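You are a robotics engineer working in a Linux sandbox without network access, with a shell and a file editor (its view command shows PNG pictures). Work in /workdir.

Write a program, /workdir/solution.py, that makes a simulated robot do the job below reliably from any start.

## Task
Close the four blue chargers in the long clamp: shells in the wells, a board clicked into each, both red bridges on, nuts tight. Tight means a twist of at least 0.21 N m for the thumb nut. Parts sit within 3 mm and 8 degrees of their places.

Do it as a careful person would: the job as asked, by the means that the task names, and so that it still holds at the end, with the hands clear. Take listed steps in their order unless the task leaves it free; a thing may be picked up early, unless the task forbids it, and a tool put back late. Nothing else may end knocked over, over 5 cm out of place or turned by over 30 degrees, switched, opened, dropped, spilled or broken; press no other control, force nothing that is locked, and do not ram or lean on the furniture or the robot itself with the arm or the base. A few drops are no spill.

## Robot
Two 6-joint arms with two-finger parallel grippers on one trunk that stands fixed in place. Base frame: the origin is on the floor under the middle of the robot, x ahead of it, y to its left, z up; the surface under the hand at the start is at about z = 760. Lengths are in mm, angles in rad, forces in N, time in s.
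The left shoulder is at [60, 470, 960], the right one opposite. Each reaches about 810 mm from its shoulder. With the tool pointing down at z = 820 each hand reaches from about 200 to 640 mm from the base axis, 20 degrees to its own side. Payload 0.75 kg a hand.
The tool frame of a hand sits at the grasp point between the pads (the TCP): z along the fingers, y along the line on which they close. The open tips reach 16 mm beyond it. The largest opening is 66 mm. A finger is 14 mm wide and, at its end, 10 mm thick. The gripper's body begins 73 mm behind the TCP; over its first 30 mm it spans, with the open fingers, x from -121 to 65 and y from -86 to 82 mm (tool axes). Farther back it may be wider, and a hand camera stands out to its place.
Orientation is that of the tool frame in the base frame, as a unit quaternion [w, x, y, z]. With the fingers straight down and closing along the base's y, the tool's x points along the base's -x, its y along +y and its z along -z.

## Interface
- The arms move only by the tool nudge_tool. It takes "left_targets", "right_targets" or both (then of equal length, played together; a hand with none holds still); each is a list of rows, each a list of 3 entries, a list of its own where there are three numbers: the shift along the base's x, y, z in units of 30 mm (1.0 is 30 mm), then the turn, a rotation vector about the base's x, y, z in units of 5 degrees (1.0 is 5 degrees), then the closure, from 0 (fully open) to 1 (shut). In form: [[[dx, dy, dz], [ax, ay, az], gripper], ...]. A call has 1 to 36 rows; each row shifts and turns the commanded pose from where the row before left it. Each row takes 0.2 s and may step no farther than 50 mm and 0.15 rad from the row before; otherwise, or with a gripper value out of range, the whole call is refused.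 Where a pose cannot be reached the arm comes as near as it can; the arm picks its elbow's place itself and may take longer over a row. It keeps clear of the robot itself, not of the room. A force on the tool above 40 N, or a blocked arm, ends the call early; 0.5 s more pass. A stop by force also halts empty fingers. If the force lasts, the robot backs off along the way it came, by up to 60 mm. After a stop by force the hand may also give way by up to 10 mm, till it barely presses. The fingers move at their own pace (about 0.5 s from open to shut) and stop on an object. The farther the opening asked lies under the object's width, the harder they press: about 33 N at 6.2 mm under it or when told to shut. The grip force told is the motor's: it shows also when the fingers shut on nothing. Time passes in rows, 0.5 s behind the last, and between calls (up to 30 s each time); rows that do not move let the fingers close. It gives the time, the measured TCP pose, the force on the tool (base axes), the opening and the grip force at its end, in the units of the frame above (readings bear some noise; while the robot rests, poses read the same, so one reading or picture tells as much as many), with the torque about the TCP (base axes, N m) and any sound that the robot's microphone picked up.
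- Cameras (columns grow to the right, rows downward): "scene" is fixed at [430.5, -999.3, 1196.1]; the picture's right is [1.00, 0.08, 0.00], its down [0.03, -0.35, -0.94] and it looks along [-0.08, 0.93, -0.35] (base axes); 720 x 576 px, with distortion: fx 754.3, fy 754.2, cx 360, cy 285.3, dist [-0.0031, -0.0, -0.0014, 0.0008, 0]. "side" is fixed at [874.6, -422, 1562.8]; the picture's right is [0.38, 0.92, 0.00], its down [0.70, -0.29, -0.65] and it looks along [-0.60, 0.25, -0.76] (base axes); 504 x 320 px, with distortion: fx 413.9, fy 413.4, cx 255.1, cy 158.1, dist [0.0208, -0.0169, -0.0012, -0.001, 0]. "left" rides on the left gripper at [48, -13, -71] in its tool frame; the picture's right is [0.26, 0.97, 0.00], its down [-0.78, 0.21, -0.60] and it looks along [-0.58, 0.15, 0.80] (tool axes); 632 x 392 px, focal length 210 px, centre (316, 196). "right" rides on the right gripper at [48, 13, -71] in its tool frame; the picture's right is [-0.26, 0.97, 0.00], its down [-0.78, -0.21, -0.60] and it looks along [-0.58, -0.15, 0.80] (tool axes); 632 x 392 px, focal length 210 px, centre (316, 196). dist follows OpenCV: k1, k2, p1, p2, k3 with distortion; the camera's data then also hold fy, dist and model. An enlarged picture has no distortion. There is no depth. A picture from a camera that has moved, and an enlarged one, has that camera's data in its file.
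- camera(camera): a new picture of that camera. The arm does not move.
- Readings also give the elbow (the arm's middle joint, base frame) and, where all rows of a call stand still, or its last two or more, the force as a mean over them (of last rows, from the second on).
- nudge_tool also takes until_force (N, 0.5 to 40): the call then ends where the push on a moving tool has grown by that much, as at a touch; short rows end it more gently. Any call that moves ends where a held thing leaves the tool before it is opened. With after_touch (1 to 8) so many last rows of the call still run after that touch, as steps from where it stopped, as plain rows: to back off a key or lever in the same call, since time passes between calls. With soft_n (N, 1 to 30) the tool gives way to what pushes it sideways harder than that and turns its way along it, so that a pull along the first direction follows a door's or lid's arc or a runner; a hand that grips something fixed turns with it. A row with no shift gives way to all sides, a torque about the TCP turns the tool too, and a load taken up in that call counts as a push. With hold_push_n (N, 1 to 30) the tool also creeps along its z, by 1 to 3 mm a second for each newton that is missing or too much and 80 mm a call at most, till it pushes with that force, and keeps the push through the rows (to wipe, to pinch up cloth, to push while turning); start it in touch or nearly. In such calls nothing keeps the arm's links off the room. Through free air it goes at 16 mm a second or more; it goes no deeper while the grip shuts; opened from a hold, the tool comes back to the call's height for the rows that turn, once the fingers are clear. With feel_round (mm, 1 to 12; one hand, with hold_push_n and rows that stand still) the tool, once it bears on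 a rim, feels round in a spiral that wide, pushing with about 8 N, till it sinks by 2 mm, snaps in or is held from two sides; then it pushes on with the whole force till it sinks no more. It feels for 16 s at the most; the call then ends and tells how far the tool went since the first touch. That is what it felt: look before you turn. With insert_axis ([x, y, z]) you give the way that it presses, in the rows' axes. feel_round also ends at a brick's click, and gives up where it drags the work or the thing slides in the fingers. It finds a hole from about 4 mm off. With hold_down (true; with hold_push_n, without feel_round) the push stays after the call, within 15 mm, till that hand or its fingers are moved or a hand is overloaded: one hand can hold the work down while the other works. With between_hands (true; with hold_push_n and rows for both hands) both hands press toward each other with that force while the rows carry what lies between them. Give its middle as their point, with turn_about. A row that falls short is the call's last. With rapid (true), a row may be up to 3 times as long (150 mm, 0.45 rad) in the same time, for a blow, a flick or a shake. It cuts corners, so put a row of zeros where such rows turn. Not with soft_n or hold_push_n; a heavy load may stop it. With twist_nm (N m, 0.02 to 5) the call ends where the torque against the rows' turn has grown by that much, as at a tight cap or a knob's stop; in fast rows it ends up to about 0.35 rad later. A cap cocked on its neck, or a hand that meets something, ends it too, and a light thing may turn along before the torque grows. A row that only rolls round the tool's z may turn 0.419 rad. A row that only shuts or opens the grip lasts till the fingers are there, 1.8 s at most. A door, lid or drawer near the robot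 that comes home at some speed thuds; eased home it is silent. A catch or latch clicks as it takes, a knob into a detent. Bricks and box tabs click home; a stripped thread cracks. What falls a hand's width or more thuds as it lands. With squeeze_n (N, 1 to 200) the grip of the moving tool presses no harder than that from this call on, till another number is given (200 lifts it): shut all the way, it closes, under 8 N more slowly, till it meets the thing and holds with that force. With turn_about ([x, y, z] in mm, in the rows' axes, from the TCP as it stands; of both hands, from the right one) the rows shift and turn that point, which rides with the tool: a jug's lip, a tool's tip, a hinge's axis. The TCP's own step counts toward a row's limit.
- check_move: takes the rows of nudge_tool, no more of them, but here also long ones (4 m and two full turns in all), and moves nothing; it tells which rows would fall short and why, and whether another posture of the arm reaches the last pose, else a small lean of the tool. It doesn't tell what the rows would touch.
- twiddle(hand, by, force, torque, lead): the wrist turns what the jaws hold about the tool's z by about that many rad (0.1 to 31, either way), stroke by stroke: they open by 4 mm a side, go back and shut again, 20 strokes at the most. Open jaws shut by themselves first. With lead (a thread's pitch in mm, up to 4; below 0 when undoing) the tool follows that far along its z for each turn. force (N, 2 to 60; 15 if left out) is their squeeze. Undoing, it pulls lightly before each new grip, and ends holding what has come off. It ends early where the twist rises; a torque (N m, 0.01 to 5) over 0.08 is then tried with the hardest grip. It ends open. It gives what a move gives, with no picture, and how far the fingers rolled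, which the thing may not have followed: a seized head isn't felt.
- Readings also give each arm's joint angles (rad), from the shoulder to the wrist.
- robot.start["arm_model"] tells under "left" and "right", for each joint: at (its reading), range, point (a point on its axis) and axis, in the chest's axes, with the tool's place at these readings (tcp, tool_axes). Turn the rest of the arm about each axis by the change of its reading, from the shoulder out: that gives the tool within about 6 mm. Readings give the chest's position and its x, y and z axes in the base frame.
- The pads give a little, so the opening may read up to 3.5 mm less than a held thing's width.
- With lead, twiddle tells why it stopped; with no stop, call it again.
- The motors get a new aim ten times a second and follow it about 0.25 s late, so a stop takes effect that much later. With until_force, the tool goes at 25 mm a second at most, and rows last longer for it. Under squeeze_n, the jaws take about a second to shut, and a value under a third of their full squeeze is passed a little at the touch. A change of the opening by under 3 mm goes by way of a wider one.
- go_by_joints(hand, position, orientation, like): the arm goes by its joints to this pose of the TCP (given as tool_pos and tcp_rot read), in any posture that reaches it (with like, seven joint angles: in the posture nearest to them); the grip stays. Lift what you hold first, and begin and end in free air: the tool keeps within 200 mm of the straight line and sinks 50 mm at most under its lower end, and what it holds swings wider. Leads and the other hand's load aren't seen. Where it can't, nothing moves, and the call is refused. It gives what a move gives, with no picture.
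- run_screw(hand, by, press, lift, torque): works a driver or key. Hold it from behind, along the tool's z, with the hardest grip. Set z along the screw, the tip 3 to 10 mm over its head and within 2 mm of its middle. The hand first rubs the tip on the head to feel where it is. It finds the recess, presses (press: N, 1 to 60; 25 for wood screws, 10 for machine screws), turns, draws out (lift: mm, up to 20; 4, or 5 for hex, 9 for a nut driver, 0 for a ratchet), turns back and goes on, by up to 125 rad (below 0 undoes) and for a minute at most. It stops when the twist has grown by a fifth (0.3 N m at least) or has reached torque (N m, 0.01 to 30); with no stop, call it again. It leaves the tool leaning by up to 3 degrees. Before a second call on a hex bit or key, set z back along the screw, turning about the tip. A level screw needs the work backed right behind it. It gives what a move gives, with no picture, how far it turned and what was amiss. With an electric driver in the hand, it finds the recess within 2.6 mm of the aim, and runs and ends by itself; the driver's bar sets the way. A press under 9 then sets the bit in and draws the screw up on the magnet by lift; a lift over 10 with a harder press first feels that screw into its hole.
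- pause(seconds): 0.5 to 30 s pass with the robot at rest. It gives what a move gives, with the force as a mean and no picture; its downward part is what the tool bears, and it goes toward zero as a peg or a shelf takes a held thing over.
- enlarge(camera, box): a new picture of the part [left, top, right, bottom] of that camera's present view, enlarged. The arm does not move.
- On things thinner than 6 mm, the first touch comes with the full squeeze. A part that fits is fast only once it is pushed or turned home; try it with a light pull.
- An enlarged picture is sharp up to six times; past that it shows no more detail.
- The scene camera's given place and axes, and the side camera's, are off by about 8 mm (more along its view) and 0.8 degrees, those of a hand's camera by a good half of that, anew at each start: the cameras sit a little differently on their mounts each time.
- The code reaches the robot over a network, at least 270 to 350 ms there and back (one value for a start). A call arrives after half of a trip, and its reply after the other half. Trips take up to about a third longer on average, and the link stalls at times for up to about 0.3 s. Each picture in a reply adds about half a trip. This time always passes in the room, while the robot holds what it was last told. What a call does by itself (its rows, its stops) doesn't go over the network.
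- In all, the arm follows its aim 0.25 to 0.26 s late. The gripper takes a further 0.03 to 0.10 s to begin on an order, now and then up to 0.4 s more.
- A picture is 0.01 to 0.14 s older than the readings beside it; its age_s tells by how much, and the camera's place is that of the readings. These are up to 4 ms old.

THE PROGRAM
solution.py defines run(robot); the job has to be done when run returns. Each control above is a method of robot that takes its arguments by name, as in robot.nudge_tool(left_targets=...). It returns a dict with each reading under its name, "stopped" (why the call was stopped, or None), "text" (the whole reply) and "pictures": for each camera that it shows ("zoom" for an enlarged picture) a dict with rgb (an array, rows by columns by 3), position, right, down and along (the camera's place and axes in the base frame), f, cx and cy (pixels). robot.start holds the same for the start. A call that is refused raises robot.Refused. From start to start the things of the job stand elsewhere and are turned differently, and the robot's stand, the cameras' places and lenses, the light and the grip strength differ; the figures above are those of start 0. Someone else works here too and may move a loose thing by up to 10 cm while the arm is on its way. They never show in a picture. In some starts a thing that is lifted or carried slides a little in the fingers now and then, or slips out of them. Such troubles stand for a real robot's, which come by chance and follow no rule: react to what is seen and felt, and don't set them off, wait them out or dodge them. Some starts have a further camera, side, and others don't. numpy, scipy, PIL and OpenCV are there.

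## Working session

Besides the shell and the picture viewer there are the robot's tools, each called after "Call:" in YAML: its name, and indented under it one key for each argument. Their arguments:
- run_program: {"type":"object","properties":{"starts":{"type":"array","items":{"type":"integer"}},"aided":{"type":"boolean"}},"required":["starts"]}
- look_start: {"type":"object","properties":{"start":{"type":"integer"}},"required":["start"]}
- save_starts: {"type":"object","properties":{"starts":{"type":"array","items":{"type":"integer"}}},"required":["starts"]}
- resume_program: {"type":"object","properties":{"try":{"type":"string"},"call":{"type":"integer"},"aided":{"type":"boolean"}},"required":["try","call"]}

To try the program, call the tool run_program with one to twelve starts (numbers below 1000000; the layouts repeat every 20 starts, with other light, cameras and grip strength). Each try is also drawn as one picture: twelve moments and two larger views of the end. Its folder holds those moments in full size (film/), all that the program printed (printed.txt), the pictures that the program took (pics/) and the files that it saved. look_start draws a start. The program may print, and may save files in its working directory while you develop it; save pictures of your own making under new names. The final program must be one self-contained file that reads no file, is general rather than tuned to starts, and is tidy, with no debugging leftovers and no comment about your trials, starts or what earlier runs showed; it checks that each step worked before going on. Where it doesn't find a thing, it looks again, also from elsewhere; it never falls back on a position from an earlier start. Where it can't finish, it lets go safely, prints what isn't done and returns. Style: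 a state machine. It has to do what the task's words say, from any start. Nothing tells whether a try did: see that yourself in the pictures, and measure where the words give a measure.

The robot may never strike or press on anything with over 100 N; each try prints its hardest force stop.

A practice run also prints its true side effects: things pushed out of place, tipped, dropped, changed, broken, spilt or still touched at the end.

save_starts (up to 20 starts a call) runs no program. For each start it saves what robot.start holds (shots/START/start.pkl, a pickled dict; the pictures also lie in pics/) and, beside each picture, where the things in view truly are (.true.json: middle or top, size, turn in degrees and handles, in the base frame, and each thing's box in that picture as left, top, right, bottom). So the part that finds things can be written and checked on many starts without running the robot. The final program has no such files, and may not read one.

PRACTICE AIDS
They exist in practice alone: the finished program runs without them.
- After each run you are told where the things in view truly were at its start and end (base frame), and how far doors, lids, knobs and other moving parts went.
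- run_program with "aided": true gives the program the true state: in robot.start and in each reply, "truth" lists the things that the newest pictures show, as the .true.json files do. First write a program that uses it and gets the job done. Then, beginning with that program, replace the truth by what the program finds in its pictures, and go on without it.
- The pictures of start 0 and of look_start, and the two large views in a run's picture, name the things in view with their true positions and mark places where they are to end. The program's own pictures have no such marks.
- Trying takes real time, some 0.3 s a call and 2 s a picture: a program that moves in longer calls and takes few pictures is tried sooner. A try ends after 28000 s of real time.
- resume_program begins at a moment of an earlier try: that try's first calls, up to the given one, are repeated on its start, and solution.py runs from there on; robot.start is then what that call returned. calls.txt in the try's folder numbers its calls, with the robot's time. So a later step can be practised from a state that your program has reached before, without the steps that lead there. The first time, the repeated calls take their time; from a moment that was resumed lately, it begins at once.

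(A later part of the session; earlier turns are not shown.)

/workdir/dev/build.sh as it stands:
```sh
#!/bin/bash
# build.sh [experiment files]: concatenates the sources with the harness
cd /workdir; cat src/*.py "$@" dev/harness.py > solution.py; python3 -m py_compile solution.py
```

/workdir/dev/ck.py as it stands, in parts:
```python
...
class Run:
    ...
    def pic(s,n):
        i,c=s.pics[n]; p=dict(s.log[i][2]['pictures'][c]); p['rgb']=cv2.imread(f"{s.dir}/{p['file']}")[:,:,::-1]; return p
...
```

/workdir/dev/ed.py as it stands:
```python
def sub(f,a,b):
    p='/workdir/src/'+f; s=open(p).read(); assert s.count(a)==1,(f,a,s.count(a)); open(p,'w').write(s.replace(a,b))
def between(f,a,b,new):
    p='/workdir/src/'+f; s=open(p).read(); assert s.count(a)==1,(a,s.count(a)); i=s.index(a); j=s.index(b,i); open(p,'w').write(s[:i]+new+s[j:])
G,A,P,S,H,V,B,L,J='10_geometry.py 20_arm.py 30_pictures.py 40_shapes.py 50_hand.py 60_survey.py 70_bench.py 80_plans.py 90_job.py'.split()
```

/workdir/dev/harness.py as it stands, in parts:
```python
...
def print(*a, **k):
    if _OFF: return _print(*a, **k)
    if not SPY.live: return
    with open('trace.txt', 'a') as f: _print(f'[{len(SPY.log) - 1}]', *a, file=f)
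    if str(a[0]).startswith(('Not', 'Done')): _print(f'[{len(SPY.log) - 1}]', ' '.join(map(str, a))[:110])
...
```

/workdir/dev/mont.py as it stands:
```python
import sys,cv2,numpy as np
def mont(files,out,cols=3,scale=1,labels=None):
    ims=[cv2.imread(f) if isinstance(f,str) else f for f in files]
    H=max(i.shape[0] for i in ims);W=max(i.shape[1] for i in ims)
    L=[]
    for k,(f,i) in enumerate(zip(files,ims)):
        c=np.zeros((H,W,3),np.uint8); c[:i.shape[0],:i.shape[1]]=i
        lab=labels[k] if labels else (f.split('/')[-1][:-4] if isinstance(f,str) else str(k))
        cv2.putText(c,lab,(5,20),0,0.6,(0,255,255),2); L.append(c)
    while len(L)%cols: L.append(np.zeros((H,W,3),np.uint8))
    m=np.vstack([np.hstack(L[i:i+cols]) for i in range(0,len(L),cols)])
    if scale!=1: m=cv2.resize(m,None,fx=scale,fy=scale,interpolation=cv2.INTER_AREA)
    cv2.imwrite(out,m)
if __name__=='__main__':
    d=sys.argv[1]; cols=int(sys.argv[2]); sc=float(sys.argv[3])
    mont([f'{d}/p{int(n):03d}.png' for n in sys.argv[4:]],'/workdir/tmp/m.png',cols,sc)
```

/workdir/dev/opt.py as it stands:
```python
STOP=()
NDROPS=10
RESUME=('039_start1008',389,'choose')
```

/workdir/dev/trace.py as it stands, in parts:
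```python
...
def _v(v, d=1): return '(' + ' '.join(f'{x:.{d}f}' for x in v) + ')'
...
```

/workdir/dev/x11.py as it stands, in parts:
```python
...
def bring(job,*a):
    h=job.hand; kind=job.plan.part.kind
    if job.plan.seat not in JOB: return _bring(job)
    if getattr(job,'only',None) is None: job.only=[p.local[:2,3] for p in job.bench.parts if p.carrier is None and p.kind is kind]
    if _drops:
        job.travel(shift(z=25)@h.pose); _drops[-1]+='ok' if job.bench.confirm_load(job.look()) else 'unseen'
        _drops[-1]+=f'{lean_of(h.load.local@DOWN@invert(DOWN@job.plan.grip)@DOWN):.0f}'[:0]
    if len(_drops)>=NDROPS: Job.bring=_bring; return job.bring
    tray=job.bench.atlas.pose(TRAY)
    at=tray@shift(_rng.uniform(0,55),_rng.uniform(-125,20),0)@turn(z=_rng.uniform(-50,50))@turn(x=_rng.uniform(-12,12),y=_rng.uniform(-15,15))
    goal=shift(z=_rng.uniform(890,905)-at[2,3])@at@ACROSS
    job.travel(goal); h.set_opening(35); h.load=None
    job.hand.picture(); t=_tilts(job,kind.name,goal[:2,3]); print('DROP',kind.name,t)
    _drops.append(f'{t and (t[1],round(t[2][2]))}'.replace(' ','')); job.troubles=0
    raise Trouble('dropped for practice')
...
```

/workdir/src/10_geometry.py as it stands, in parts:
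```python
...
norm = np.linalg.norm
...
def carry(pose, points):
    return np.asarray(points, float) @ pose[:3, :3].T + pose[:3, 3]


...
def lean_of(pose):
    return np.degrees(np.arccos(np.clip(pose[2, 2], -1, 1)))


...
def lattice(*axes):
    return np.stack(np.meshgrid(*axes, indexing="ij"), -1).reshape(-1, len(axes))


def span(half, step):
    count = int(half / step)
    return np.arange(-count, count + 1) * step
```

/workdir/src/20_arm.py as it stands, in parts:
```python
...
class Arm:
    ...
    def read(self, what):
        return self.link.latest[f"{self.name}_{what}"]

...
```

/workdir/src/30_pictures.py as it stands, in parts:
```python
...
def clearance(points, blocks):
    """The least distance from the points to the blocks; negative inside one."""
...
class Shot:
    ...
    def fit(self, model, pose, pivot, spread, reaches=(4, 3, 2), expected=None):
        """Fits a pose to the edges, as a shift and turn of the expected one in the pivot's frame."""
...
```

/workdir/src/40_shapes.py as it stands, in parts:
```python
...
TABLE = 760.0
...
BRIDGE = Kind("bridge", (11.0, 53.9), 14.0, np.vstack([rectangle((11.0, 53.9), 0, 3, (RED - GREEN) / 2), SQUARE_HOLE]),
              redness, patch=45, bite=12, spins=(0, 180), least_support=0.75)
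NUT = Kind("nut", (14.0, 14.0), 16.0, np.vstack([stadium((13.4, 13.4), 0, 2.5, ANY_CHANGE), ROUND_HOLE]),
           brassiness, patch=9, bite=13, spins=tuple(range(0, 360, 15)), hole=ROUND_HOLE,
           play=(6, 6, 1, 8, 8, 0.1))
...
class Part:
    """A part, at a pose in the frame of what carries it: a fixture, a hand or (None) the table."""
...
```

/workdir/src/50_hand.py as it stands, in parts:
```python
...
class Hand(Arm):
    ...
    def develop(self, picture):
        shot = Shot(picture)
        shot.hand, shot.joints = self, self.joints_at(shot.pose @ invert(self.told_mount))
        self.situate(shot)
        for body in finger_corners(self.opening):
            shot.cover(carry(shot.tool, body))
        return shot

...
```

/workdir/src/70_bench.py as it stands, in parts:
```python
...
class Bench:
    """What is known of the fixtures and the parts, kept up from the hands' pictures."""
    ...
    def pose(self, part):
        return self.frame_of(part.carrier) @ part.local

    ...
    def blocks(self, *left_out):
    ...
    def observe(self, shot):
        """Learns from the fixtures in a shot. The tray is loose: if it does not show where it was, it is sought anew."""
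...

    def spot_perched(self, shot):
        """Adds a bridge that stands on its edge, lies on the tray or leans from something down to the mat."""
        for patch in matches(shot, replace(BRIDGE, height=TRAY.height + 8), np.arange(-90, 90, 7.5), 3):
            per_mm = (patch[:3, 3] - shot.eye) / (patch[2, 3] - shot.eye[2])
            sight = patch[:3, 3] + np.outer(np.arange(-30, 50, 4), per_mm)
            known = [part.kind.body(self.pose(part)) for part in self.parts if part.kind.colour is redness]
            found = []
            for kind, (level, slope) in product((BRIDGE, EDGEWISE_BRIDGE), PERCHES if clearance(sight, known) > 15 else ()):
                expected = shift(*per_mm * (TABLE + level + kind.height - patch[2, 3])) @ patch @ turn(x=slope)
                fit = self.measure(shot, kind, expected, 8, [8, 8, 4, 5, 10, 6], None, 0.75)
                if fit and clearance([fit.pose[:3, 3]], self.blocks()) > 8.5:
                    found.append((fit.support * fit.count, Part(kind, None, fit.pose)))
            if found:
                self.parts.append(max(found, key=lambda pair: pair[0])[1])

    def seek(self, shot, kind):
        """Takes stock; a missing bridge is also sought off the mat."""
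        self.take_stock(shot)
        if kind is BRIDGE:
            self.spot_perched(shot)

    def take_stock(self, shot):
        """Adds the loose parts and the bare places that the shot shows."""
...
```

```bash
cd /workdir; grep "Trouble\|perched\|DROP\|== \|confirm\|load\| > " runs/043_start1008/trace.txt | cut -c1-150 | head -90
```

```text
[389] == 8 bridge right cost 0 tilt 0 along 0 from (505 -127 774) to clamp (0 65 43)
[391]    confirm p39 bridge True s1.00/100 moved (-0.4 -1.6 -0.0 0.2 0.3 1.6) at (504.7 -128.0 774.0) 
[405] DROP bridge (8, 0, [353.0, -78.0, 796.0], 89.0)
[405] Trouble: dropped for practice.
[408]    perched bridge (356.5 -79.4 803.3) yaw -1 tilt (0.1 -0.1 -0.0)
[412] == 8 bridge right cost 13 tilt 0 along 0 from (356 -79 803) to clamp (0 65 43)
[414]    confirm p44 bridge True s1.00/100 moved (-0.6 -0.1 -0.0 0.1 0.1 0.0) at (355.9 -79.5 803.2) 
[427]    load p45 True s0.91/90 slid (0.0 -0.4 0.0 -0.3 0.1 0.0) w21.1 
[430] DROP bridge (3, 0, [329.0, -130.0, 796.0], 125.0)
[430] Trouble: dropped for practice.
[433]    perched bridge (332.0 -131.6 803.5) yaw 35 tilt (-0.6 -0.2 0.0)
[437] == 8 bridge right cost 11 tilt 0 along 15 from (332 -132 804) to clamp (0 65 43)
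[439]    confirm p50 bridge True s1.00/100 moved (-0.2 -0.8 -0.1 0.1 0.1 -0.1) at (332.3 -132.3 803.4) 
[452]    load p51 True s0.94/89 slid (0.7 0.4 0.9 -0.1 -0.0 0.1) w21.1 
[455] DROP bridge (52, 0, [290.0, -164.0, 767.0], -26.0)
[455] Trouble: dropped for practice.
[463] == 8 bridge right cost 19 tilt 0 along 15 from (294 -165 774) to clamp (0 65 43)
[466]    confirm p56 bridge True s1.00/100 moved (-0.7 -0.3 0.4 -0.2 -0.2 -0.2) at (293.9 -166.1 774.7) 
[479]    load p57 True s0.95/89 slid (0.3 0.8 1.0 0.6 0.1 0.1) w21.3 
[483] DROP bridge (45, 159, [311.0, -161.0, 786.0], 67.0)
[483] Trouble: dropped for practice.
[486]    perched bridge (315.2 -163.7 794.1) yaw -22 tilt (21.0 7.9 -0.0)
[490] == 8 bridge right cost 0 tilt 0 along 0 from (315 -164 794) to clamp (0 65 43)
[492]    confirm p62 bridge True s0.99/94 moved (-0.2 -2.5 -0.2 -0.5 0.0 0.1) at (314.1 -165.7 793.0) 
[504]    load p63 True s0.96/87 slid (-0.2 0.5 0.6 -0.7 0.0 0.2) w21.5 
[508] DROP bridge (6, 178, [335.0, -30.0, 796.0], 43.0)
[508] Trouble: dropped for practice.
[511]    perched bridge (339.6 -31.8 803.0) yaw -47 tilt (-1.6 1.1 0.0)
[515] == 8 bridge right cost 16 tilt 0 along 0 from (340 -32 803) to clamp (0 65 43)
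[517]    confirm p68 bridge True s1.00/100 moved (-0.2 -0.5 0.4 0.9 -0.1 -0.1) at (339.2 -32.0 803.5) 
[529]    load p69 True s0.92/97 slid (0.2 0.3 -0.0 -0.9 0.0 0.2) w21.5 
[532] DROP bridge (5, 180, [308.0, -75.0, 796.0], -103.0)
[532] Trouble: dropped for practice.
[535]    perched bridge (312.2 -76.8 803.1) yaw -13 tilt (-1.5 -0.3 -0.0)
[539] == 8 bridge right cost 15 tilt 0 along 0 from (312 -77 803) to clamp (0 65 43)
[541]    confirm p74 bridge True s1.00/100 moved (0.0 -0.3 0.5 1.0 -0.0 -0.2) at (312.1 -77.2 803.7) 
[554]    load p75 True s0.79/97 slid (-0.1 -1.8 -0.3 -0.1 0.0 -0.0) w21.4 
[558] DROP bridge (11, 179, [331.0, -83.0, 796.0], 30.0)
[558] Trouble: dropped for practice.
[561]    perched bridge (335.1 -84.4 804.3) yaw -60 tilt (1.4 -0.2 0.0)
[565] == 8 bridge right cost 9 tilt 0 along 0 from (335 -84 804) to clamp (0 65 43)
[568]    confirm p80 bridge True s1.00/100 moved (0.0 0.4 -0.5 -0.5 -0.0 -0.0) at (335.4 -84.2 803.8) 
[581]    load p81 True s0.86/92 slid (0.2 -2.1 0.0 0.9 0.1 -0.3) w21.5 
[584] DROP bridge (23, 0, [357.0, -27.0, 796.0], -34.0)
[584] Trouble: dropped for practice.
[587]    perched bridge (361.6 -28.6 802.4) yaw 55 tilt (1.6 1.5 0.0)
[591] == 8 bridge right cost 16 tilt 0 along 30 from (362 -29 802) to clamp (0 65 43)
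[593]    confirm p86 bridge True s0.94/100 moved (-0.1 0.3 0.4 -1.0 -0.2 0.6) at (361.3 -28.5 802.8) 
[605]    load p87 True s0.90/96 slid (-0.2 -0.2 0.2 0.4 -0.0 -1.2) w21.4 
[609] DROP bridge (38, 0, [359.0, -61.0, 796.0], -160.0)
[609] Trouble: dropped for practice.
[612]    perched bridge (362.4 -62.3 803.3) yaw -69 tilt (0.6 -0.6 -0.0)
[616] == 8 bridge right cost 14 tilt 0 along 0 from (362 -62 803) to clamp (0 65 43)
[619]    confirm p92 bridge True s1.00/100 moved (0.7 -0.2 0.0 -0.1 0.0 -0.6) at (362.5 -63.0 803.3) 
[631]    load p93 True s0.93/88 slid (0.3 0.1 0.3 0.0 0.1 -0.3) w21.4 
[635] DROP bridge (10, 0, [322.0, -11.0, 796.0], -86.0)
[635] Trouble: dropped for practice.
[638]    perched bridge (326.6 -12.5 803.1) yaw 4 tilt (0.5 -0.2 0.0)
[642] == 8 bridge right cost 14 tilt 0 along 0 from (327 -12 803) to clamp (0 65 43)
[644]    confirm p98 bridge True s1.00/100 moved (-0.5 0.0 -0.2 -0.2 -0.1 -0.0) at (326.1 -12.5 803.0) 
[656]    load p99 True s0.92/89 slid (0.0 0.1 -0.5 -0.5 -0.0 -0.0) w21.0 
[658]    load p100 True s0.97/88 slid (-0.3 -0.2 0.5 0.4 0.0 -0.2) w21.0 
[677] Trouble: the bridge stopped 5 mm over its seat.
[679]    load p101 True s0.99/88 slid (0.6 -0.1 0.4 -0.6 0.1 0.2) w21.0 
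[701]    confirm p102 bridge True s1.00/92 moved (-0.1 -0.5 -1.5 4.6 1.4 3.5) at (0.6 64.5 41.5) 
```

```bash
cd /workdir; sed -i 's/_rng.uniform(0,55),_rng.uniform(-125,20)/_rng.uniform(35,80),_rng.uniform(-110,-20)/; s/y=_rng.uniform(-15,15)/y=_rng.uniform(-35,35)/' dev/x11.py; sed -i 's/NDROPS=10/NDROPS=14/' dev/opt.py; sed -i 's/if len(_drops)>=NDROPS: Job.bring=_bring; return job.bring/if len(_drops)>=NDROPS: raise _End/' dev/x11.py; dev/build.sh dev/opt.py dev/trace.py dev/x11.py
```

```text
(no output)
```

Call:
resume_program:
  try: "039_start1008"
  call: 389
  aided: true

```text
start 1008: the program ran to its end; ended at 1723 s after 571 calls; force stops 0; side effects: bridge on the floor; picture: runs/044_start1008/film.png
truly, at the start (base frame, mm): blue shell middle [364.0, 72.0, 793.0], turned -102.0 degrees; blue shell middle [352.0, 13.0, 793.0], turned -102.0 degrees; blue shell middle [340.0, -46.0, 793.0], turned -102.0 degrees; blue shell middle [328.0, -105.0, 793.0], turned -102.0 degrees; red bridge middle [365.0, 189.0, 767.0], turned -24.0 degrees; red bridge middle [501.0, -126.0, 767.0], turned 83.0 degrees; tested board middle [312.0, 82.0, 791.0], turned -101.0 degrees; tested board middle [300.0, 24.0, 791.0], turned -102.0 degrees; tested board middle [287.0, -35.0, 791.0], turned -102.0 degrees; tested board middle [275.0, -94.0, 791.0], turned -102.0 degrees; thumb nut middle [293.0, -226.0, 768.0], turned 105.0 degrees; thumb nut middle [322.0, -390.0, 768.0], turned 15.0 degrees; grey kit tray middle [320.0, -11.0, 774.0], turned -102.0 degrees; fitted charger board middle [591.0, -166.0, 770.0], turned -50.0 degrees; charger middle [600.0, -158.0, 770.0], turned -50.0 degrees; fitted charger board middle [567.0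, -64.0, 770.0], turned -105.0 degrees
truly, at the end (base frame, mm): blue shell middle [410.0, -379.0, 792.0], turned -90.0 degrees; blue shell middle [411.0, -309.0, 792.0], turned -91.0 degrees; blue shell middle [389.0, -267.0, 806.0], turned -28.0 degrees; blue shell middle [411.0, -181.0, 792.0], turned -90.0 degrees; red bridge middle [365.0, 189.0, 767.0], turned -24.0 degrees; red bridge middle [363.0, -214.0, 7.0], turned -100.0 degrees; tested board middle [410.0, -379.0, 804.0], turned -90.0 degrees; tested board middle [411.0, -309.0, 804.0], turned -90.0 degrees; tested board middle [420.0, -255.0, 812.0], turned -84.0 degrees; tested board middle [411.0, -181.0, 804.0], turned -91.0 degrees; thumb nut middle [293.0, -226.0, 768.0], turned 105.0 degrees; thumb nut middle [322.0, -390.0, 768.0], turned 15.0 degrees; screw tub middle [490.0, 500.0, 888.0], turned -90.0 degrees; test button middle [544.0, 122.0, 787.0], slid to -0.0 (shut 0.0, open 3.0); grey kit tray middle [319.0, -6.0, 774.0], turned -104.0 degrees; sponge middle [630.0, 500.0, 866.0]
truly, parts that move: tester power button slides from 0 (shut) to 3 (open) mm: -0 at the start, -0 to -0 on the way, -0 at the end; test button slides from 0 (shut) to 3 (open) mm: -0 at the start, -0 to -0 on the way, -0 at the end
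[960] Not done: 2 x bridge.
[960] Not done: 2 x nut.
(0,796)ok (90,771)ok (0,796)ok (90,771)ok (90,771)ok (16,770)ok (0,796)ok (32,790)ok (30,794)ok (0,767)ok (105,74)
real time 946 calls 960 pics 157
```

```bash
cd /workdir; grep "Trouble\|perched\|DROP\|== \|False\| > " runs/044_start1008/trace.txt | grep -v practice | cut -c1-130 | head -90
```

```text
[389] == 8 bridge right cost 0 tilt 0 along 0 from (505 -127 774) to clamp (0 65 43)
[398]    lower n7 met=False [-0.7 0.4 z23.4 F2] [0.2 0.8 z16.9 F2] [-0.3 0.5 z11.5 F2] [-0.2 -0.7 z7.6 F2] [-0.2 -1.0 z3.8 F2] [0.
[404] DROP bridge (12, 0, [361.0, -47.0, 796.0], 90.0)
[407]    perched bridge (366.1 -48.4 803.1) yaw 0 tilt (0.1 1.3 0.0)
[411] == 8 bridge right cost 12 tilt 0 along 0 from (366 -48 803) to clamp (0 65 43)
[421]    lower n8 met=False [0.4 0.9 z20.3 F3] [0.3 -0.6 z14.9 F2] [-0.1 -1.5 z9.6 F1] [-0.1 -0.5 z7.6 F2] [-0.3 -0.3 z4.1 F2] [0.
[429] DROP bridge (30, 90, [388.0, -110.0, 771.0], 45.0)
[436] == 8 bridge right cost 16 tilt 0 along -30 from (394 -110 774) to clamp (0 65 43)
[438]    confirm p50 bridge False s0.44/77 moved (0.0 0.0 0.0 -0.0 0.0 -0.0) at (394.3 -110.1 773.8) 
[440]    confirm p51 bridge False s0.44/79 moved (0.0 0.0 0.0 -0.0 0.0 -0.0) at (394.3 -110.1 773.8) 
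[442]    confirm p52 bridge False s0.49/78 moved (0.0 0.0 0.0 -0.0 0.0 -0.0) at (394.3 -110.1 773.8) 
[442]    perched edgewise bridge (402.5 -101.4 794.8) yaw -44 tilt (-9.3 -22.7 -0.0)
[442] Trouble: the bridge is not where it was.
[445] == 8 edgewise bridge right cost 0 tilt 0 along 0 from (403 -101 795) to None (310 -480 782)
[448]    confirm p53 edgewise bridge False s0.60/69 moved (0.0 0.0 0.0 0.0 0.0 -0.0) at (402.5 -101.4 794.8) 
[450]    confirm p54 edgewise bridge False s0.74/68 moved (0.0 0.0 0.0 0.0 0.0 -0.0) at (402.5 -101.4 794.8) 
[460]    lower n7 met=False [-1.4 0.6 z20.8 F2] [-0.3 0.4 z14.9 F2] [-0.1 -0.1 z11.6 F3] [-0.0 0.1 z8.1 F3] [-0.0 -0.2 z4.8 F3] [0
[461] Trouble: the fingers closed to 0 mm on the edgewise bridge.
[466]    perched bridge (397.6 -113.7 793.7) yaw -46 tilt (10.0 -7.4 0.0)
[468] == 8 bridge right cost 0 tilt 0 along 0 from (398 -114 794) to clamp (0 65 43)
[470]    confirm p59 bridge False s0.49/100 moved (-0.0 -0.0 0.0 -0.0 0.0 0.0) at (397.6 -113.7 793.7) 
[472]    confirm p60 bridge False s0.63/100 moved (-0.0 -0.0 0.0 -0.0 0.0 0.0) at (397.6 -113.7 793.7) 
[474]    confirm p61 bridge False s0.59/100 moved (-0.0 -0.0 0.0 -0.0 0.0 0.0) at (397.6 -113.7 793.7) 
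[474]    perched bridge (398.1 -119.0 783.1) yaw -46 tilt (-3.0 2.3 0.0)
[474] Trouble: the bridge is not where it was.
[475] == 8 bridge right cost 21 tilt 0 along -15 from (398 -119 783) to clamp (0 65 43)
[478]    confirm p62 bridge False s0.47/84 moved (0.0 0.0 -0.0 -0.0 0.0 0.0) at (398.1 -119.0 783.1) 
[480]    confirm p63 bridge False s0.49/86 moved (0.0 0.0 -0.0 -0.0 0.0 0.0) at (398.1 -119.0 783.1) 
[491]    lower n8 met=False [-1.0 1.7 z16.3 F2] [-1.1 -0.8 z9.9 F2] [-1.7 -1.8 z5.9 F2] [-0.3 -0.3 z5.4 F2] [-0.1 -0.1 z3.4 F2] [0
[492] Trouble: the fingers closed to 13 mm on the bridge.
[495] == 8 bridge right cost 18 tilt 0 along -30 from (397 -118 784) to clamp (0 65 43)
[497]    confirm p65 bridge False s0.44/77 moved (0.0 0.0 -0.0 0.0 0.0 -0.0) at (397.3 -118.3 783.6) 
[499]    confirm p66 bridge False s0.41/81 moved (0.0 0.0 -0.0 0.0 0.0 -0.0) at (397.3 -118.3 783.6) 
[501]    confirm p67 bridge False s0.49/79 moved (0.0 0.0 -0.0 0.0 0.0 -0.0) at (397.3 -118.3 783.6) 
[501]    perched edgewise bridge (397.2 -118.5 783.9) yaw -47 tilt (-1.1 0.1 -0.0)
[501] Trouble: the bridge is not where it was.
[502] == 8 edgewise bridge right cost 24 tilt 12 along -2 from (397 -118 784) to None (310 -480 782)
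[514]    lower n10 met=False [-0.9 -2.0 z7.1 F0] [-1.0 -1.2 z6.4 F1] [0.3 0.2 z6.1 F2] [0.8 0.9 z4.8 F2] [1.1 2.6 z3.3 F3] [0.1 -0
[530]  > turn_over
[540]    lower n9 met=False [-1.2 0.2 z12.8 F2] [-0.9 0.1 z12.7 F2] [-0.3 -0.6 z10.2 F2] [0.5 0.2 z7.1 F4] [1.4 0.2 z5.5 F3] [1.9 
[556] Trouble: the edgewise bridge had to be righted.
[563] == 8 bridge right cost 0 tilt 0 along 0 from (313 -479 775) to clamp (0 65 43)
[572]    lower n7 met=False [0.7 0.6 z26.3 F4] [0.5 -0.4 z18.3 F4] [0.1 -0.4 z13.0 F4] [-0.7 -0.3 z9.3 F3] [0.3 0.5 z6.9 F4] [0.4 
[580] DROP bridge (25, 0, [342.0, -79.0, 796.0], -4.0)
[583]    perched bridge (349.6 -80.9 804.3) yaw -94 tilt (1.2 1.1 0.0)
[587] == 8 bridge right cost 11 tilt 0 along 0 from (350 -81 804) to clamp (0 65 43)
[601]    lower n11 met=False [-0.2 -1.7 z5.1 F2] [-1.9 -0.7 z4.0 F2] [-0.4 1.3 z3.6 F0] [0.4 0.6 z3.8 F1] [1.1 1.0 z2.5 F1] [0.1 -
[609] DROP bridge (21, 90, [376.0, -122.0, 771.0], 49.0)
[612]    perched edgewise bridge (382.7 -125.0 783.6) yaw -43 tilt (-7.5 -2.1 -0.0)
[616] == 8 edgewise bridge right cost 41 tilt 8 along -1 from (383 -125 784) to None (310 -480 782)
[627]    lower n9 met=False [-0.2 0.4 z13.8 F2] [-1.1 0.3 z9.5 F3] [-1.3 0.2 z6.9 F3] [-1.3 -1.4 z2.0 F2] [-0.6 -0.7 z1.4 F2] [0.5
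[646]  > turn_over
[654]    lower n7 met=False [-1.6 -0.7 z17.3 F3] [0.7 0.1 z14.2 F3] [0.5 0.2 z12.4 F3] [0.4 0.4 z8.5 F3] [-1.9 0.6 z5.1 F3] [-0.7 
[668] Trouble: the edgewise bridge had to be righted.
[675] == 8 bridge right cost 0 tilt 0 along 0 from (311 -479 775) to clamp (0 65 43)
[686]    lower n9 met=False [0.5 -0.4 z13.5 F3] [-0.5 -0.0 z9.1 F3] [-1.0 0.1 z6.1 F3] [-1.6 0.9 z2.8 F3] [-0.6 -0.9 z1.7 F2] [-0.
[694] DROP bridge (116, 90, [331.0, -228.0, 771.0], 112.0)
[697]    perched bridge (338.2 -225.9 783.2) yaw 20 tilt (3.6 -0.9 0.0)
[701] == 8 bridge right cost 8 tilt 0 along -15 from (338 -226 783) to clamp (0 65 43)
[704]    confirm p98 bridge False s0.45/93 moved (0.0 0.0 0.0 0.0 -0.0 -0.0) at (338.2 -225.9 783.2) 
[706]    confirm p99 bridge False s0.46/94 moved (0.0 0.0 0.0 0.0 -0.0 -0.0) at (338.2 -225.9 783.2) 
[708]    confirm p100 bridge False s0.45/77 moved (0.0 0.0 0.0 0.0 -0.0 -0.0) at (338.2 -225.9 783.2) 
[708]    perched edgewise bridge (334.8 -228.6 785.4) yaw 22 tilt (-0.1 2.0 0.0)
[708] Trouble: the bridge is not where it was.
[711] == 8 edgewise bridge right cost 19 tilt 0 along 0 from (335 -229 785) to None (310 -480 782)
[723]    lower n10 met=False [0.9 0.6 z10.7 F3] [0.2 0.2 z7.4 F3] [-1.5 -0.6 z3.6 F1] [-2.2 -0.7 z2.7 F1] [0.3 0.3 z2.4 F1] [0.1 -
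[743]  > turn_over
[752]    lower n8 met=False [-1.8 -0.3 z14.4 F4] [-0.2 0.4 z13.0 F3] [0.3 0.5 z11.6 F4] [-0.2 -0.3 z8.2 F2] [-1.6 -0.2 z4.8 F2] [-
[766] Trouble: the edgewise bridge had to be righted.
[773] == 8 bridge right cost 0 tilt 0 along 0 from (314 -480 775) to clamp (0 65 43)
[782]    lower n7 met=False [1.8 0.6 z26.5 F2] [1.0 0.6 z18.0 F3] [-0.2 0.5 z13.4 F3] [0.3 0.1 z10.1 F3] [-0.2 0.5 z6.8 F3] [0.3 -
[789] DROP bridge (34, 16, [396.0, -117.0, 770.0], -149.0)
[796] == 8 bridge right cost 16 tilt 0 along 30 from (399 -118 776) to clamp (0 65 43)
[799]    confirm p113 bridge False s0.56/100 moved (0.0 -0.0 -0.0 0.0 -0.0 0.0) at (399.4 -118.2 775.9) 
[801]    confirm p114 bridge False s0.69/100 moved (0.0 -0.0 -0.0 0.0 -0.0 0.0) at (399.4 -118.2 775.9) 
[803]    confirm p115 bridge False s0.56/100 moved (0.0 -0.0 -0.0 0.0 -0.0 0.0) at (399.4 -118.2 775.9) 
[803]    perched bridge (398.7 -118.2 777.2) yaw -59 tilt (0.0 -15.6 0.0)
[803] Trouble: the bridge is not where it was.
[806] == 8 bridge right cost 11 tilt 0 along 0 from (399 -118 777) to clamp (0 65 43)
[815]    lower n7 met=False [0.3 1.7 z29.4 F3] [0.3 0.6 z20.5 F1] [-0.5 0.0 z14.5 F3] [-1.0 -0.6 z10.3 F2] [0.1 -0.1 z6.9 F2] [-0.
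[824] DROP bridge (13, 0, [343.0, -63.0, 796.0], -49.0)
[827]    perched bridge (346.4 -65.7 803.7) yaw 41 tilt (0.1 -4.3 -0.0)
[831] == 8 bridge right cost 17 tilt 0 along 0 from (346 -66 804) to clamp (0 65 43)
[840]    lower n7 met=False [-1.8 1.6 z27.6 F1] [-0.7 0.2 z18.4 F2] [0.2 1.0 z14.0 F2] [1.1 0.5 z10.4 F2] [0.5 -0.7 z7.2 F1] [0.6 
[848] DROP bridge (10, 32, [367.0, -83.0, 790.0], -66.0)
[851]    perched bridge (374.0 -87.2 792.3) yaw 27 tilt (18.4 15.4 -0.0)
[855] == 8 bridge right cost 9 tilt 0 along 15 from (374 -87 792) to clamp (0 65 43)
[858]    confirm p128 bridge False s0.70/100 moved (0.0 -0.0 0.0 0.0 0.0 0.0) at (374.0 -87.2 792.3) 
[860]    confirm p129 bridge False s0.73/100 moved (0.0 -0.0 0.0 0.0 0.0 0.0) at (374.0 -87.2 792.3) 
[879] DROP bridge (30, 30, [353.0, -113.0, 794.0], -14.0)
```

```bash
cd /workdir/dev; cat > /tmp/e.py <<'EOF'
from ed import *
sub(B,'''    def spot_perched(self''','''    def borne(self, kind, pose):
        """Whether a part at this pose would rest on the mat or on something known."""
        underside = carry(pose, lattice([-kind.half[0], kind.half[0]], span(kind.half[1], 5), [-kind.height]))
        return abs(min(clearance(underside, self.blocks()), underside[:, 2].min() - TABLE)) < 4

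    def spot_perched(self''')
sub(B,'''                if fit and clearance([fit.pose[:3, 3]], self.blocks()) > 8.5:
                    found.append((fit.support * fit.count, Part(kind, None, fit.pose)))''','''                if fit and self.borne(kind, fit.pose):
                    found.append((fit.support, Part(kind, None, fit.pose)))''')
EOF
PYTHONPATH=. python3 /tmp/e.py; cd ..; cat > dev/e21.py <<'EOF'
exec(open('/workdir/dev/ck.py').read())
import os
_m=Bench.measure
def m(b,shot,kind,*a):
    f=_m(b,shot,kind,*a)
    if f: LOG.append(f'{kind.name[0]}{f.support:.2f}z{f.pose[2,3]:.0f}{"" if b.borne(kind,f.pose) else "!"}')
    return f
Bench.measure=m; LOG=[]
for d in ('043_start1008','044_start1008'):
    R=Run(d)
    for (call,name) in sorted(R.points):
        if name!='look_below': continue
        ns=[n for n,(i,c) in R.pics.items() if i>call][:3]
        t=min((t for t in R.log[R.pics[ns[0]][0]][2]['truth'] if 'bridge' in t['name']),key=lambda t:t['centre'][1],default=None)
        if not t: continue
        print(d[:3],call,'tilt',t['tilt'],t['centre'])
        for n in ns:
            job=R.job(call); b=job.bench; old=list(b.parts)
            i,c=R.pics[n]; job.link.latest=[r for _,_,r in R.log[:i+1] if 'right_tool_pos' in r][-1]
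            shot=getattr(job,c).develop(R.pic(n)); b.observe(shot); LOG.clear(); b.spot_perched(shot)
            if t['tilt']%180>3 and t['tilt']<177 or len(b.parts)==len(old): print('     ',[(p.kind.name[0],_v(p.local[:3,3],0),round(lean_of(p.local))) for p in b.parts if p not in old],*LOG)
EOF
python3 dev/e21.py
```

```text
043 406 tilt 0 [353.0, -78.0, 796.0]
043 431 tilt 0 [329.0, -130.0, 796.0]
043 456 tilt 0 [290.0, -164.0, 767.0]
043 484 tilt 159 [311.0, -161.0, 786.0]
      [('b', '(315 -164 794)', 22)] b0.83z802 b0.88z793 b0.91z794 b0.91z797
      [('b', '(316 -163 795)', 22)] b0.81z802 b0.88z793 b0.89z795 b0.87z798
      [('b', '(316 -164 796)', 24)] b0.87z802 b0.90z794! b0.94z796 b0.94z799
043 509 tilt 178 [335.0, -30.0, 796.0]
043 533 tilt 180 [308.0, -75.0, 796.0]
043 559 tilt 179 [331.0, -83.0, 796.0]
043 585 tilt 0 [357.0, -27.0, 796.0]
043 610 tilt 0 [359.0, -61.0, 796.0]
043 636 tilt 0 [322.0, -11.0, 796.0]
044 405 tilt 0 [361.0, -47.0, 796.0]
044 430 tilt 90 [388.0, -110.0, 771.0]
      [('e', '(377 -112 810)', 13)] b0.75z782 b0.75z775 b0.75z790 e1.00z810 e0.92z806! e1.00z797 e1.00z791 e1.00z784 e1.00z790 e1.00z797 e1.00z803
      [('e', '(379 -112 810)', 11)] b0.76z789 e1.00z810 e0.92z806! e1.00z797 e1.00z791 e1.00z784 e1.00z791 e1.00z797 e1.00z804
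      [('e', '(391 -111 789)', 7)] e0.86z810 e0.97z805! e1.00z797 e1.00z789 e1.00z783 e0.95z786 e1.00z791! e0.97z799!
044 462 tilt 128 [393.0, -116.0, 773.0]
      []
      [('b', '(398 -114 794)', 12)] b0.78z801! b0.84z794
      [('b', '(397 -117 792)', 11)] b0.82z798 b0.85z792
044 557 tilt 0 [309.0, -477.0, 767.0]
044 581 tilt 0 [342.0, -79.0, 796.0]
044 610 tilt 90 [376.0, -122.0, 771.0]
      [('e', '(382 -127 782)', 4)] e0.81z808 e0.84z798 e0.99z790! e1.00z784! e1.00z782 e1.00z786 e1.00z792 e0.87z800
      [('e', '(381 -127 783)', 6)] e0.83z809 e0.94z801 e1.00z793! e1.00z785! e1.00z783 e1.00z787 e1.00z793 e1.00z800
      [('e', '(381 -121 802)', 23)] e0.90z809 e1.00z802 e1.00z794 e1.00z788 e1.00z783 e1.00z787! e1.00z793! e0.96z801
044 669 tilt 180 [307.0, -477.0, 767.0]
044 695 tilt 90 [331.0, -228.0, 771.0]
      [('e', '(336 -229 784)', 6)] b0.93z804! b0.92z800 b0.91z792 b0.94z785! b0.94z776 b0.94z783 e0.98z812! e0.84z809 e0.94z802 e0.98z793 e0.98z784
      [('e', '(336 -223 791)', 6)] b0.77z799 b0.78z791 b0.80z783! b0.75z781 e0.98z812! e0.86z808 e0.98z802 e0.98z792 e0.98z784 e0.98z791
      [('e', '(335 -229 783)', 3)] b0.76z789 b0.77z781 b0.78z773 b0.82z782 b0.80z789 e0.99z811! e0.95z807 e0.95z799 e0.99z791 e0.99z783 e0.99z790 e0.99z798 e0.97z805!
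044 767 tilt 180 [310.0, -479.0, 767.0]
044 790 tilt 16 [396.0, -117.0, 770.0]
      [('b', '(399 -118 777)', 10)] b0.80z799 b0.82z784 b0.98z778 b0.99z777 b0.97z778 b0.92z779
      [('b', '(399 -118 778)', 6)] b0.78z800 b0.95z782 b1.00z778 b1.00z777 b0.99z778 b0.93z781 b0.81z792
      [('b', '(400 -118 777)', 12)] b0.77z796 b0.97z777 b0.97z775 b0.91z781 b0.91z787
044 825 tilt 0 [343.0, -63.0, 796.0]
044 849 tilt 32 [367.0, -83.0, 790.0]
      [('b', '(374 -87 792)', 24)] b0.76z798! b0.84z790! b0.85z785! b0.78z778! b0.82z788! b0.96z792 b0.78z804!
      [('b', '(374 -86 796)', 30)] b0.80z791! b0.82z784! b0.82z786! b0.94z791 b0.95z796
      [('b', '(374 -87 795)', 30)] b0.76z782 b0.86z774! b0.92z781! b0.95z789! b0.95z795
044 880 tilt 30 [353.0, -113.0, 794.0]
      [('b', '(361 -118 796)', 29)] b0.96z796 b0.94z789! b0.75z783! b0.81z775
      [('b', '(360 -117 797)', 29)] b0.97z797 b0.86z792! b0.79z783! b0.77z775
      [('b', '(357 -116 798)', 25)] b0.76z802 b0.81z784! b0.88z793! b0.88z798
044 909 tilt 0 [397.0, -21.0, 767.0]
044 933 tilt 0 [363.0, -214.0, 7.0]
      []
      []
      []
```

```bash
cd /workdir/dev; cat > /tmp/e.py <<'EOF'
from ed import *
sub(B,"found.append((fit.support, Part(kind, None, fit.pose)))","found.append((fit.support - (level + lean_of(fit.pose)) / 500, Part(kind, None, fit.pose)))")
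sub(B,'''"""Adds a bridge that stands on its edge, lies on the tray or leans from something down to the mat."""''','''"""Adds a bridge that stands on its edge, lies on the tray or leans on something; in doubt it lies low and level."""''')
EOF
PYTHONPATH=. python3 /tmp/e.py; cd ..; sed -i "s/if t\['tilt'\]%180>3.*: print('     ',/print('     ',/; s/ if p not in old\],\*LOG)/ if p not in old],end='')/; s/print(d\[:3\],call/print('\\\\n',d[:3],call/; s/t\['centre'\])$/t['centre'],end='')/" dev/e21.py; python3 dev/e21.py | tr -d "'" | sed 's/  */ /g'; cat > dev/e22.py <<'EOF'
"""phantoms of spot_perched in ordinary pictures, with the bridges unknown"""
exec(open('/workdir/dev/ck.py').read())
import os
for d in sorted(glob.glob('/workdir/runs/039_*')):
    R=Run(os.path.basename(d)); first=min(k[0] for k in R.points); out=[]
    job=R.job(first); b=job.bench; true=[p for p in b.parts if p.kind is BRIDGE]; rest=[p for p in b.parts if p.kind is not BRIDGE]
    for n in [n for n,(i,c) in R.pics.items() if 0<i and c in('left','right')][:14]:
        i,c=R.pics[n]; job.link.latest=[r for _,_,r in R.log[:i+1] if 'right_tool_pos' in r][-1]
        shot=getattr(job,c).develop(R.pic(n)); b.parts=list(rest); b.seek(shot,BRIDGE)
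        b.parts=[p for p in b.parts if p.kind is not NUT or p in rest]
        b2=len(b.parts); b.parts=list(rest); b.take_stock(shot); k=len(b.parts); b.spot_perched(shot)
        for p in b.parts[k:]: out.append(f"p{n}{p.kind.name[0]}:{min(norm(p.local[:2,3]-t.local[:2,3]) for t in true):.0f}mm,z{p.local[2,3]:.0f}")
    print(d[-4:],*out,flush=True)
EOF
python3 dev/e22.py
```

```text
 043 406 tilt 0 [353.0, -78.0, 796.0] [(b, (356 -79 803), 0)] [(b, (356 -79 803), 0)] [(b, (357 -80 804), 1)]
 043 431 tilt 0 [329.0, -130.0, 796.0] [(b, (332 -132 804), 0)] [(b, (332 -132 804), 0)] [(b, (332 -132 805), 2)]
 043 456 tilt 0 [290.0, -164.0, 767.0] [(b, (303 -166 782), 7)] [(b, (294 -165 774), 3)] [(b, (294 -165 775), 7)]
 043 484 tilt 159 [311.0, -161.0, 786.0] [(b, (315 -164 794), 22)] [(b, (316 -161 793), 16)] [(b, (316 -164 796), 24)]
 043 509 tilt 178 [335.0, -30.0, 796.0] [(b, (340 -32 803), 2)] [(b, (340 -32 803), 1)] [(b, (340 -32 805), 2)]
 043 533 tilt 180 [308.0, -75.0, 796.0] [(b, (312 -77 803), 2)] [(b, (312 -77 803), 2)] [(b, (312 -77 804), 1)]
 043 559 tilt 179 [331.0, -83.0, 796.0] [(b, (335 -84 804), 1)] [(b, (335 -84 804), 1)] [(b, (335 -84 804), 1)]
 043 585 tilt 0 [357.0, -27.0, 796.0] [(b, (362 -29 802), 2)] [(b, (362 -28 804), 4)] [(b, (362 -29 801), 5)]
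 043 610 tilt 0 [359.0, -61.0, 796.0] [(b, (362 -62 803), 1)] [(b, (362 -62 803), 1)] [(b, (362 -62 803), 3)]
 043 636 tilt 0 [322.0, -11.0, 796.0] [(b, (327 -12 803), 1)] [(b, (327 -12 803), 1)] [(b, (327 -12 804), 1)]
 044 405 tilt 0 [361.0, -47.0, 796.0] [(b, (366 -48 803), 1)] [(b, (366 -48 804), 6)] [(b, (367 -48 806), 4)]
 044 430 tilt 90 [388.0, -110.0, 771.0] [(e, (391 -113 784), 5)] [(e, (391 -113 784), 6)] [(e, (392 -112 783), 7)]
 044 462 tilt 128 [393.0, -116.0, 773.0] [] [(b, (398 -114 794), 12)] [(b, (397 -117 792), 11)]
 044 557 tilt 0 [309.0, -477.0, 767.0] [(b, (313 -479 776), 1)] [(b, (313 -479 776), 3)] [(b, (313 -479 777), 2)]
 044 581 tilt 0 [342.0, -79.0, 796.0] [(b, (350 -81 804), 2)] [(b, (346 -80 803), 1)] [(b, (346 -81 802), 1)]
 044 610 tilt 90 [376.0, -122.0, 771.0] [(e, (382 -127 782), 4)] [(e, (381 -127 783), 6)] [(e, (380 -125 783), 3)]
 044 669 tilt 180 [307.0, -477.0, 767.0] [(b, (311 -479 776), 1)] [(b, (311 -478 776), 2)] [(b, (311 -479 777), 1)]
 044 695 tilt 90 [331.0, -228.0, 771.0] [(e, (336 -229 784), 6)] [(e, (335 -229 784), 5)] [(e, (335 -229 783), 3)]
 044 767 tilt 180 [310.0, -479.0, 767.0] [(b, (314 -480 776), 2)] [(b, (314 -480 776), 3)] [(b, (315 -480 777), 1)]
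 044 790 tilt 16 [396.0, -117.0, 770.0] [(b, (399 -118 777), 10)] [(b, (399 -118 777), 6)] [(b, (399 -118 775), 10)]
 044 825 tilt 0 [343.0, -63.0, 796.0] [(b, (346 -66 804), 4)] [(b, (346 -66 804), 5)] [(b, (346 -66 804), 7)]
 044 849 tilt 32 [367.0, -83.0, 790.0] [(b, (374 -87 792), 24)] [(b, (374 -87 791), 25)] [(b, (374 -87 795), 30)]
 044 880 tilt 30 [353.0, -113.0, 794.0] [(b, (361 -118 796), 29)] [(b, (360 -117 797), 29)] [(b, (357 -116 798), 25)]
 044 909 tilt 0 [397.0, -21.0, 767.0] [(b, (401 -23 775), 4)] [(b, (402 -23 775), 5)] [(b, (402 -24 776), 1)]
 044 933 tilt 0 [363.0, -214.0, 7.0] [] [] []1001
1002
1003 p12b:5mm,z777
1004 p8b:14mm,z780
1006 p5b:6mm,z783 p10b:42mm,z787
1007 p7b:5mm,z785 p8b:5mm,z789 p10b:30mm,z774
1008
1009 p9b:8mm,z775
1012 p6b:19mm,z800 p8b:5mm,z793
1014
1016 p6b:10mm,z783
1018
```

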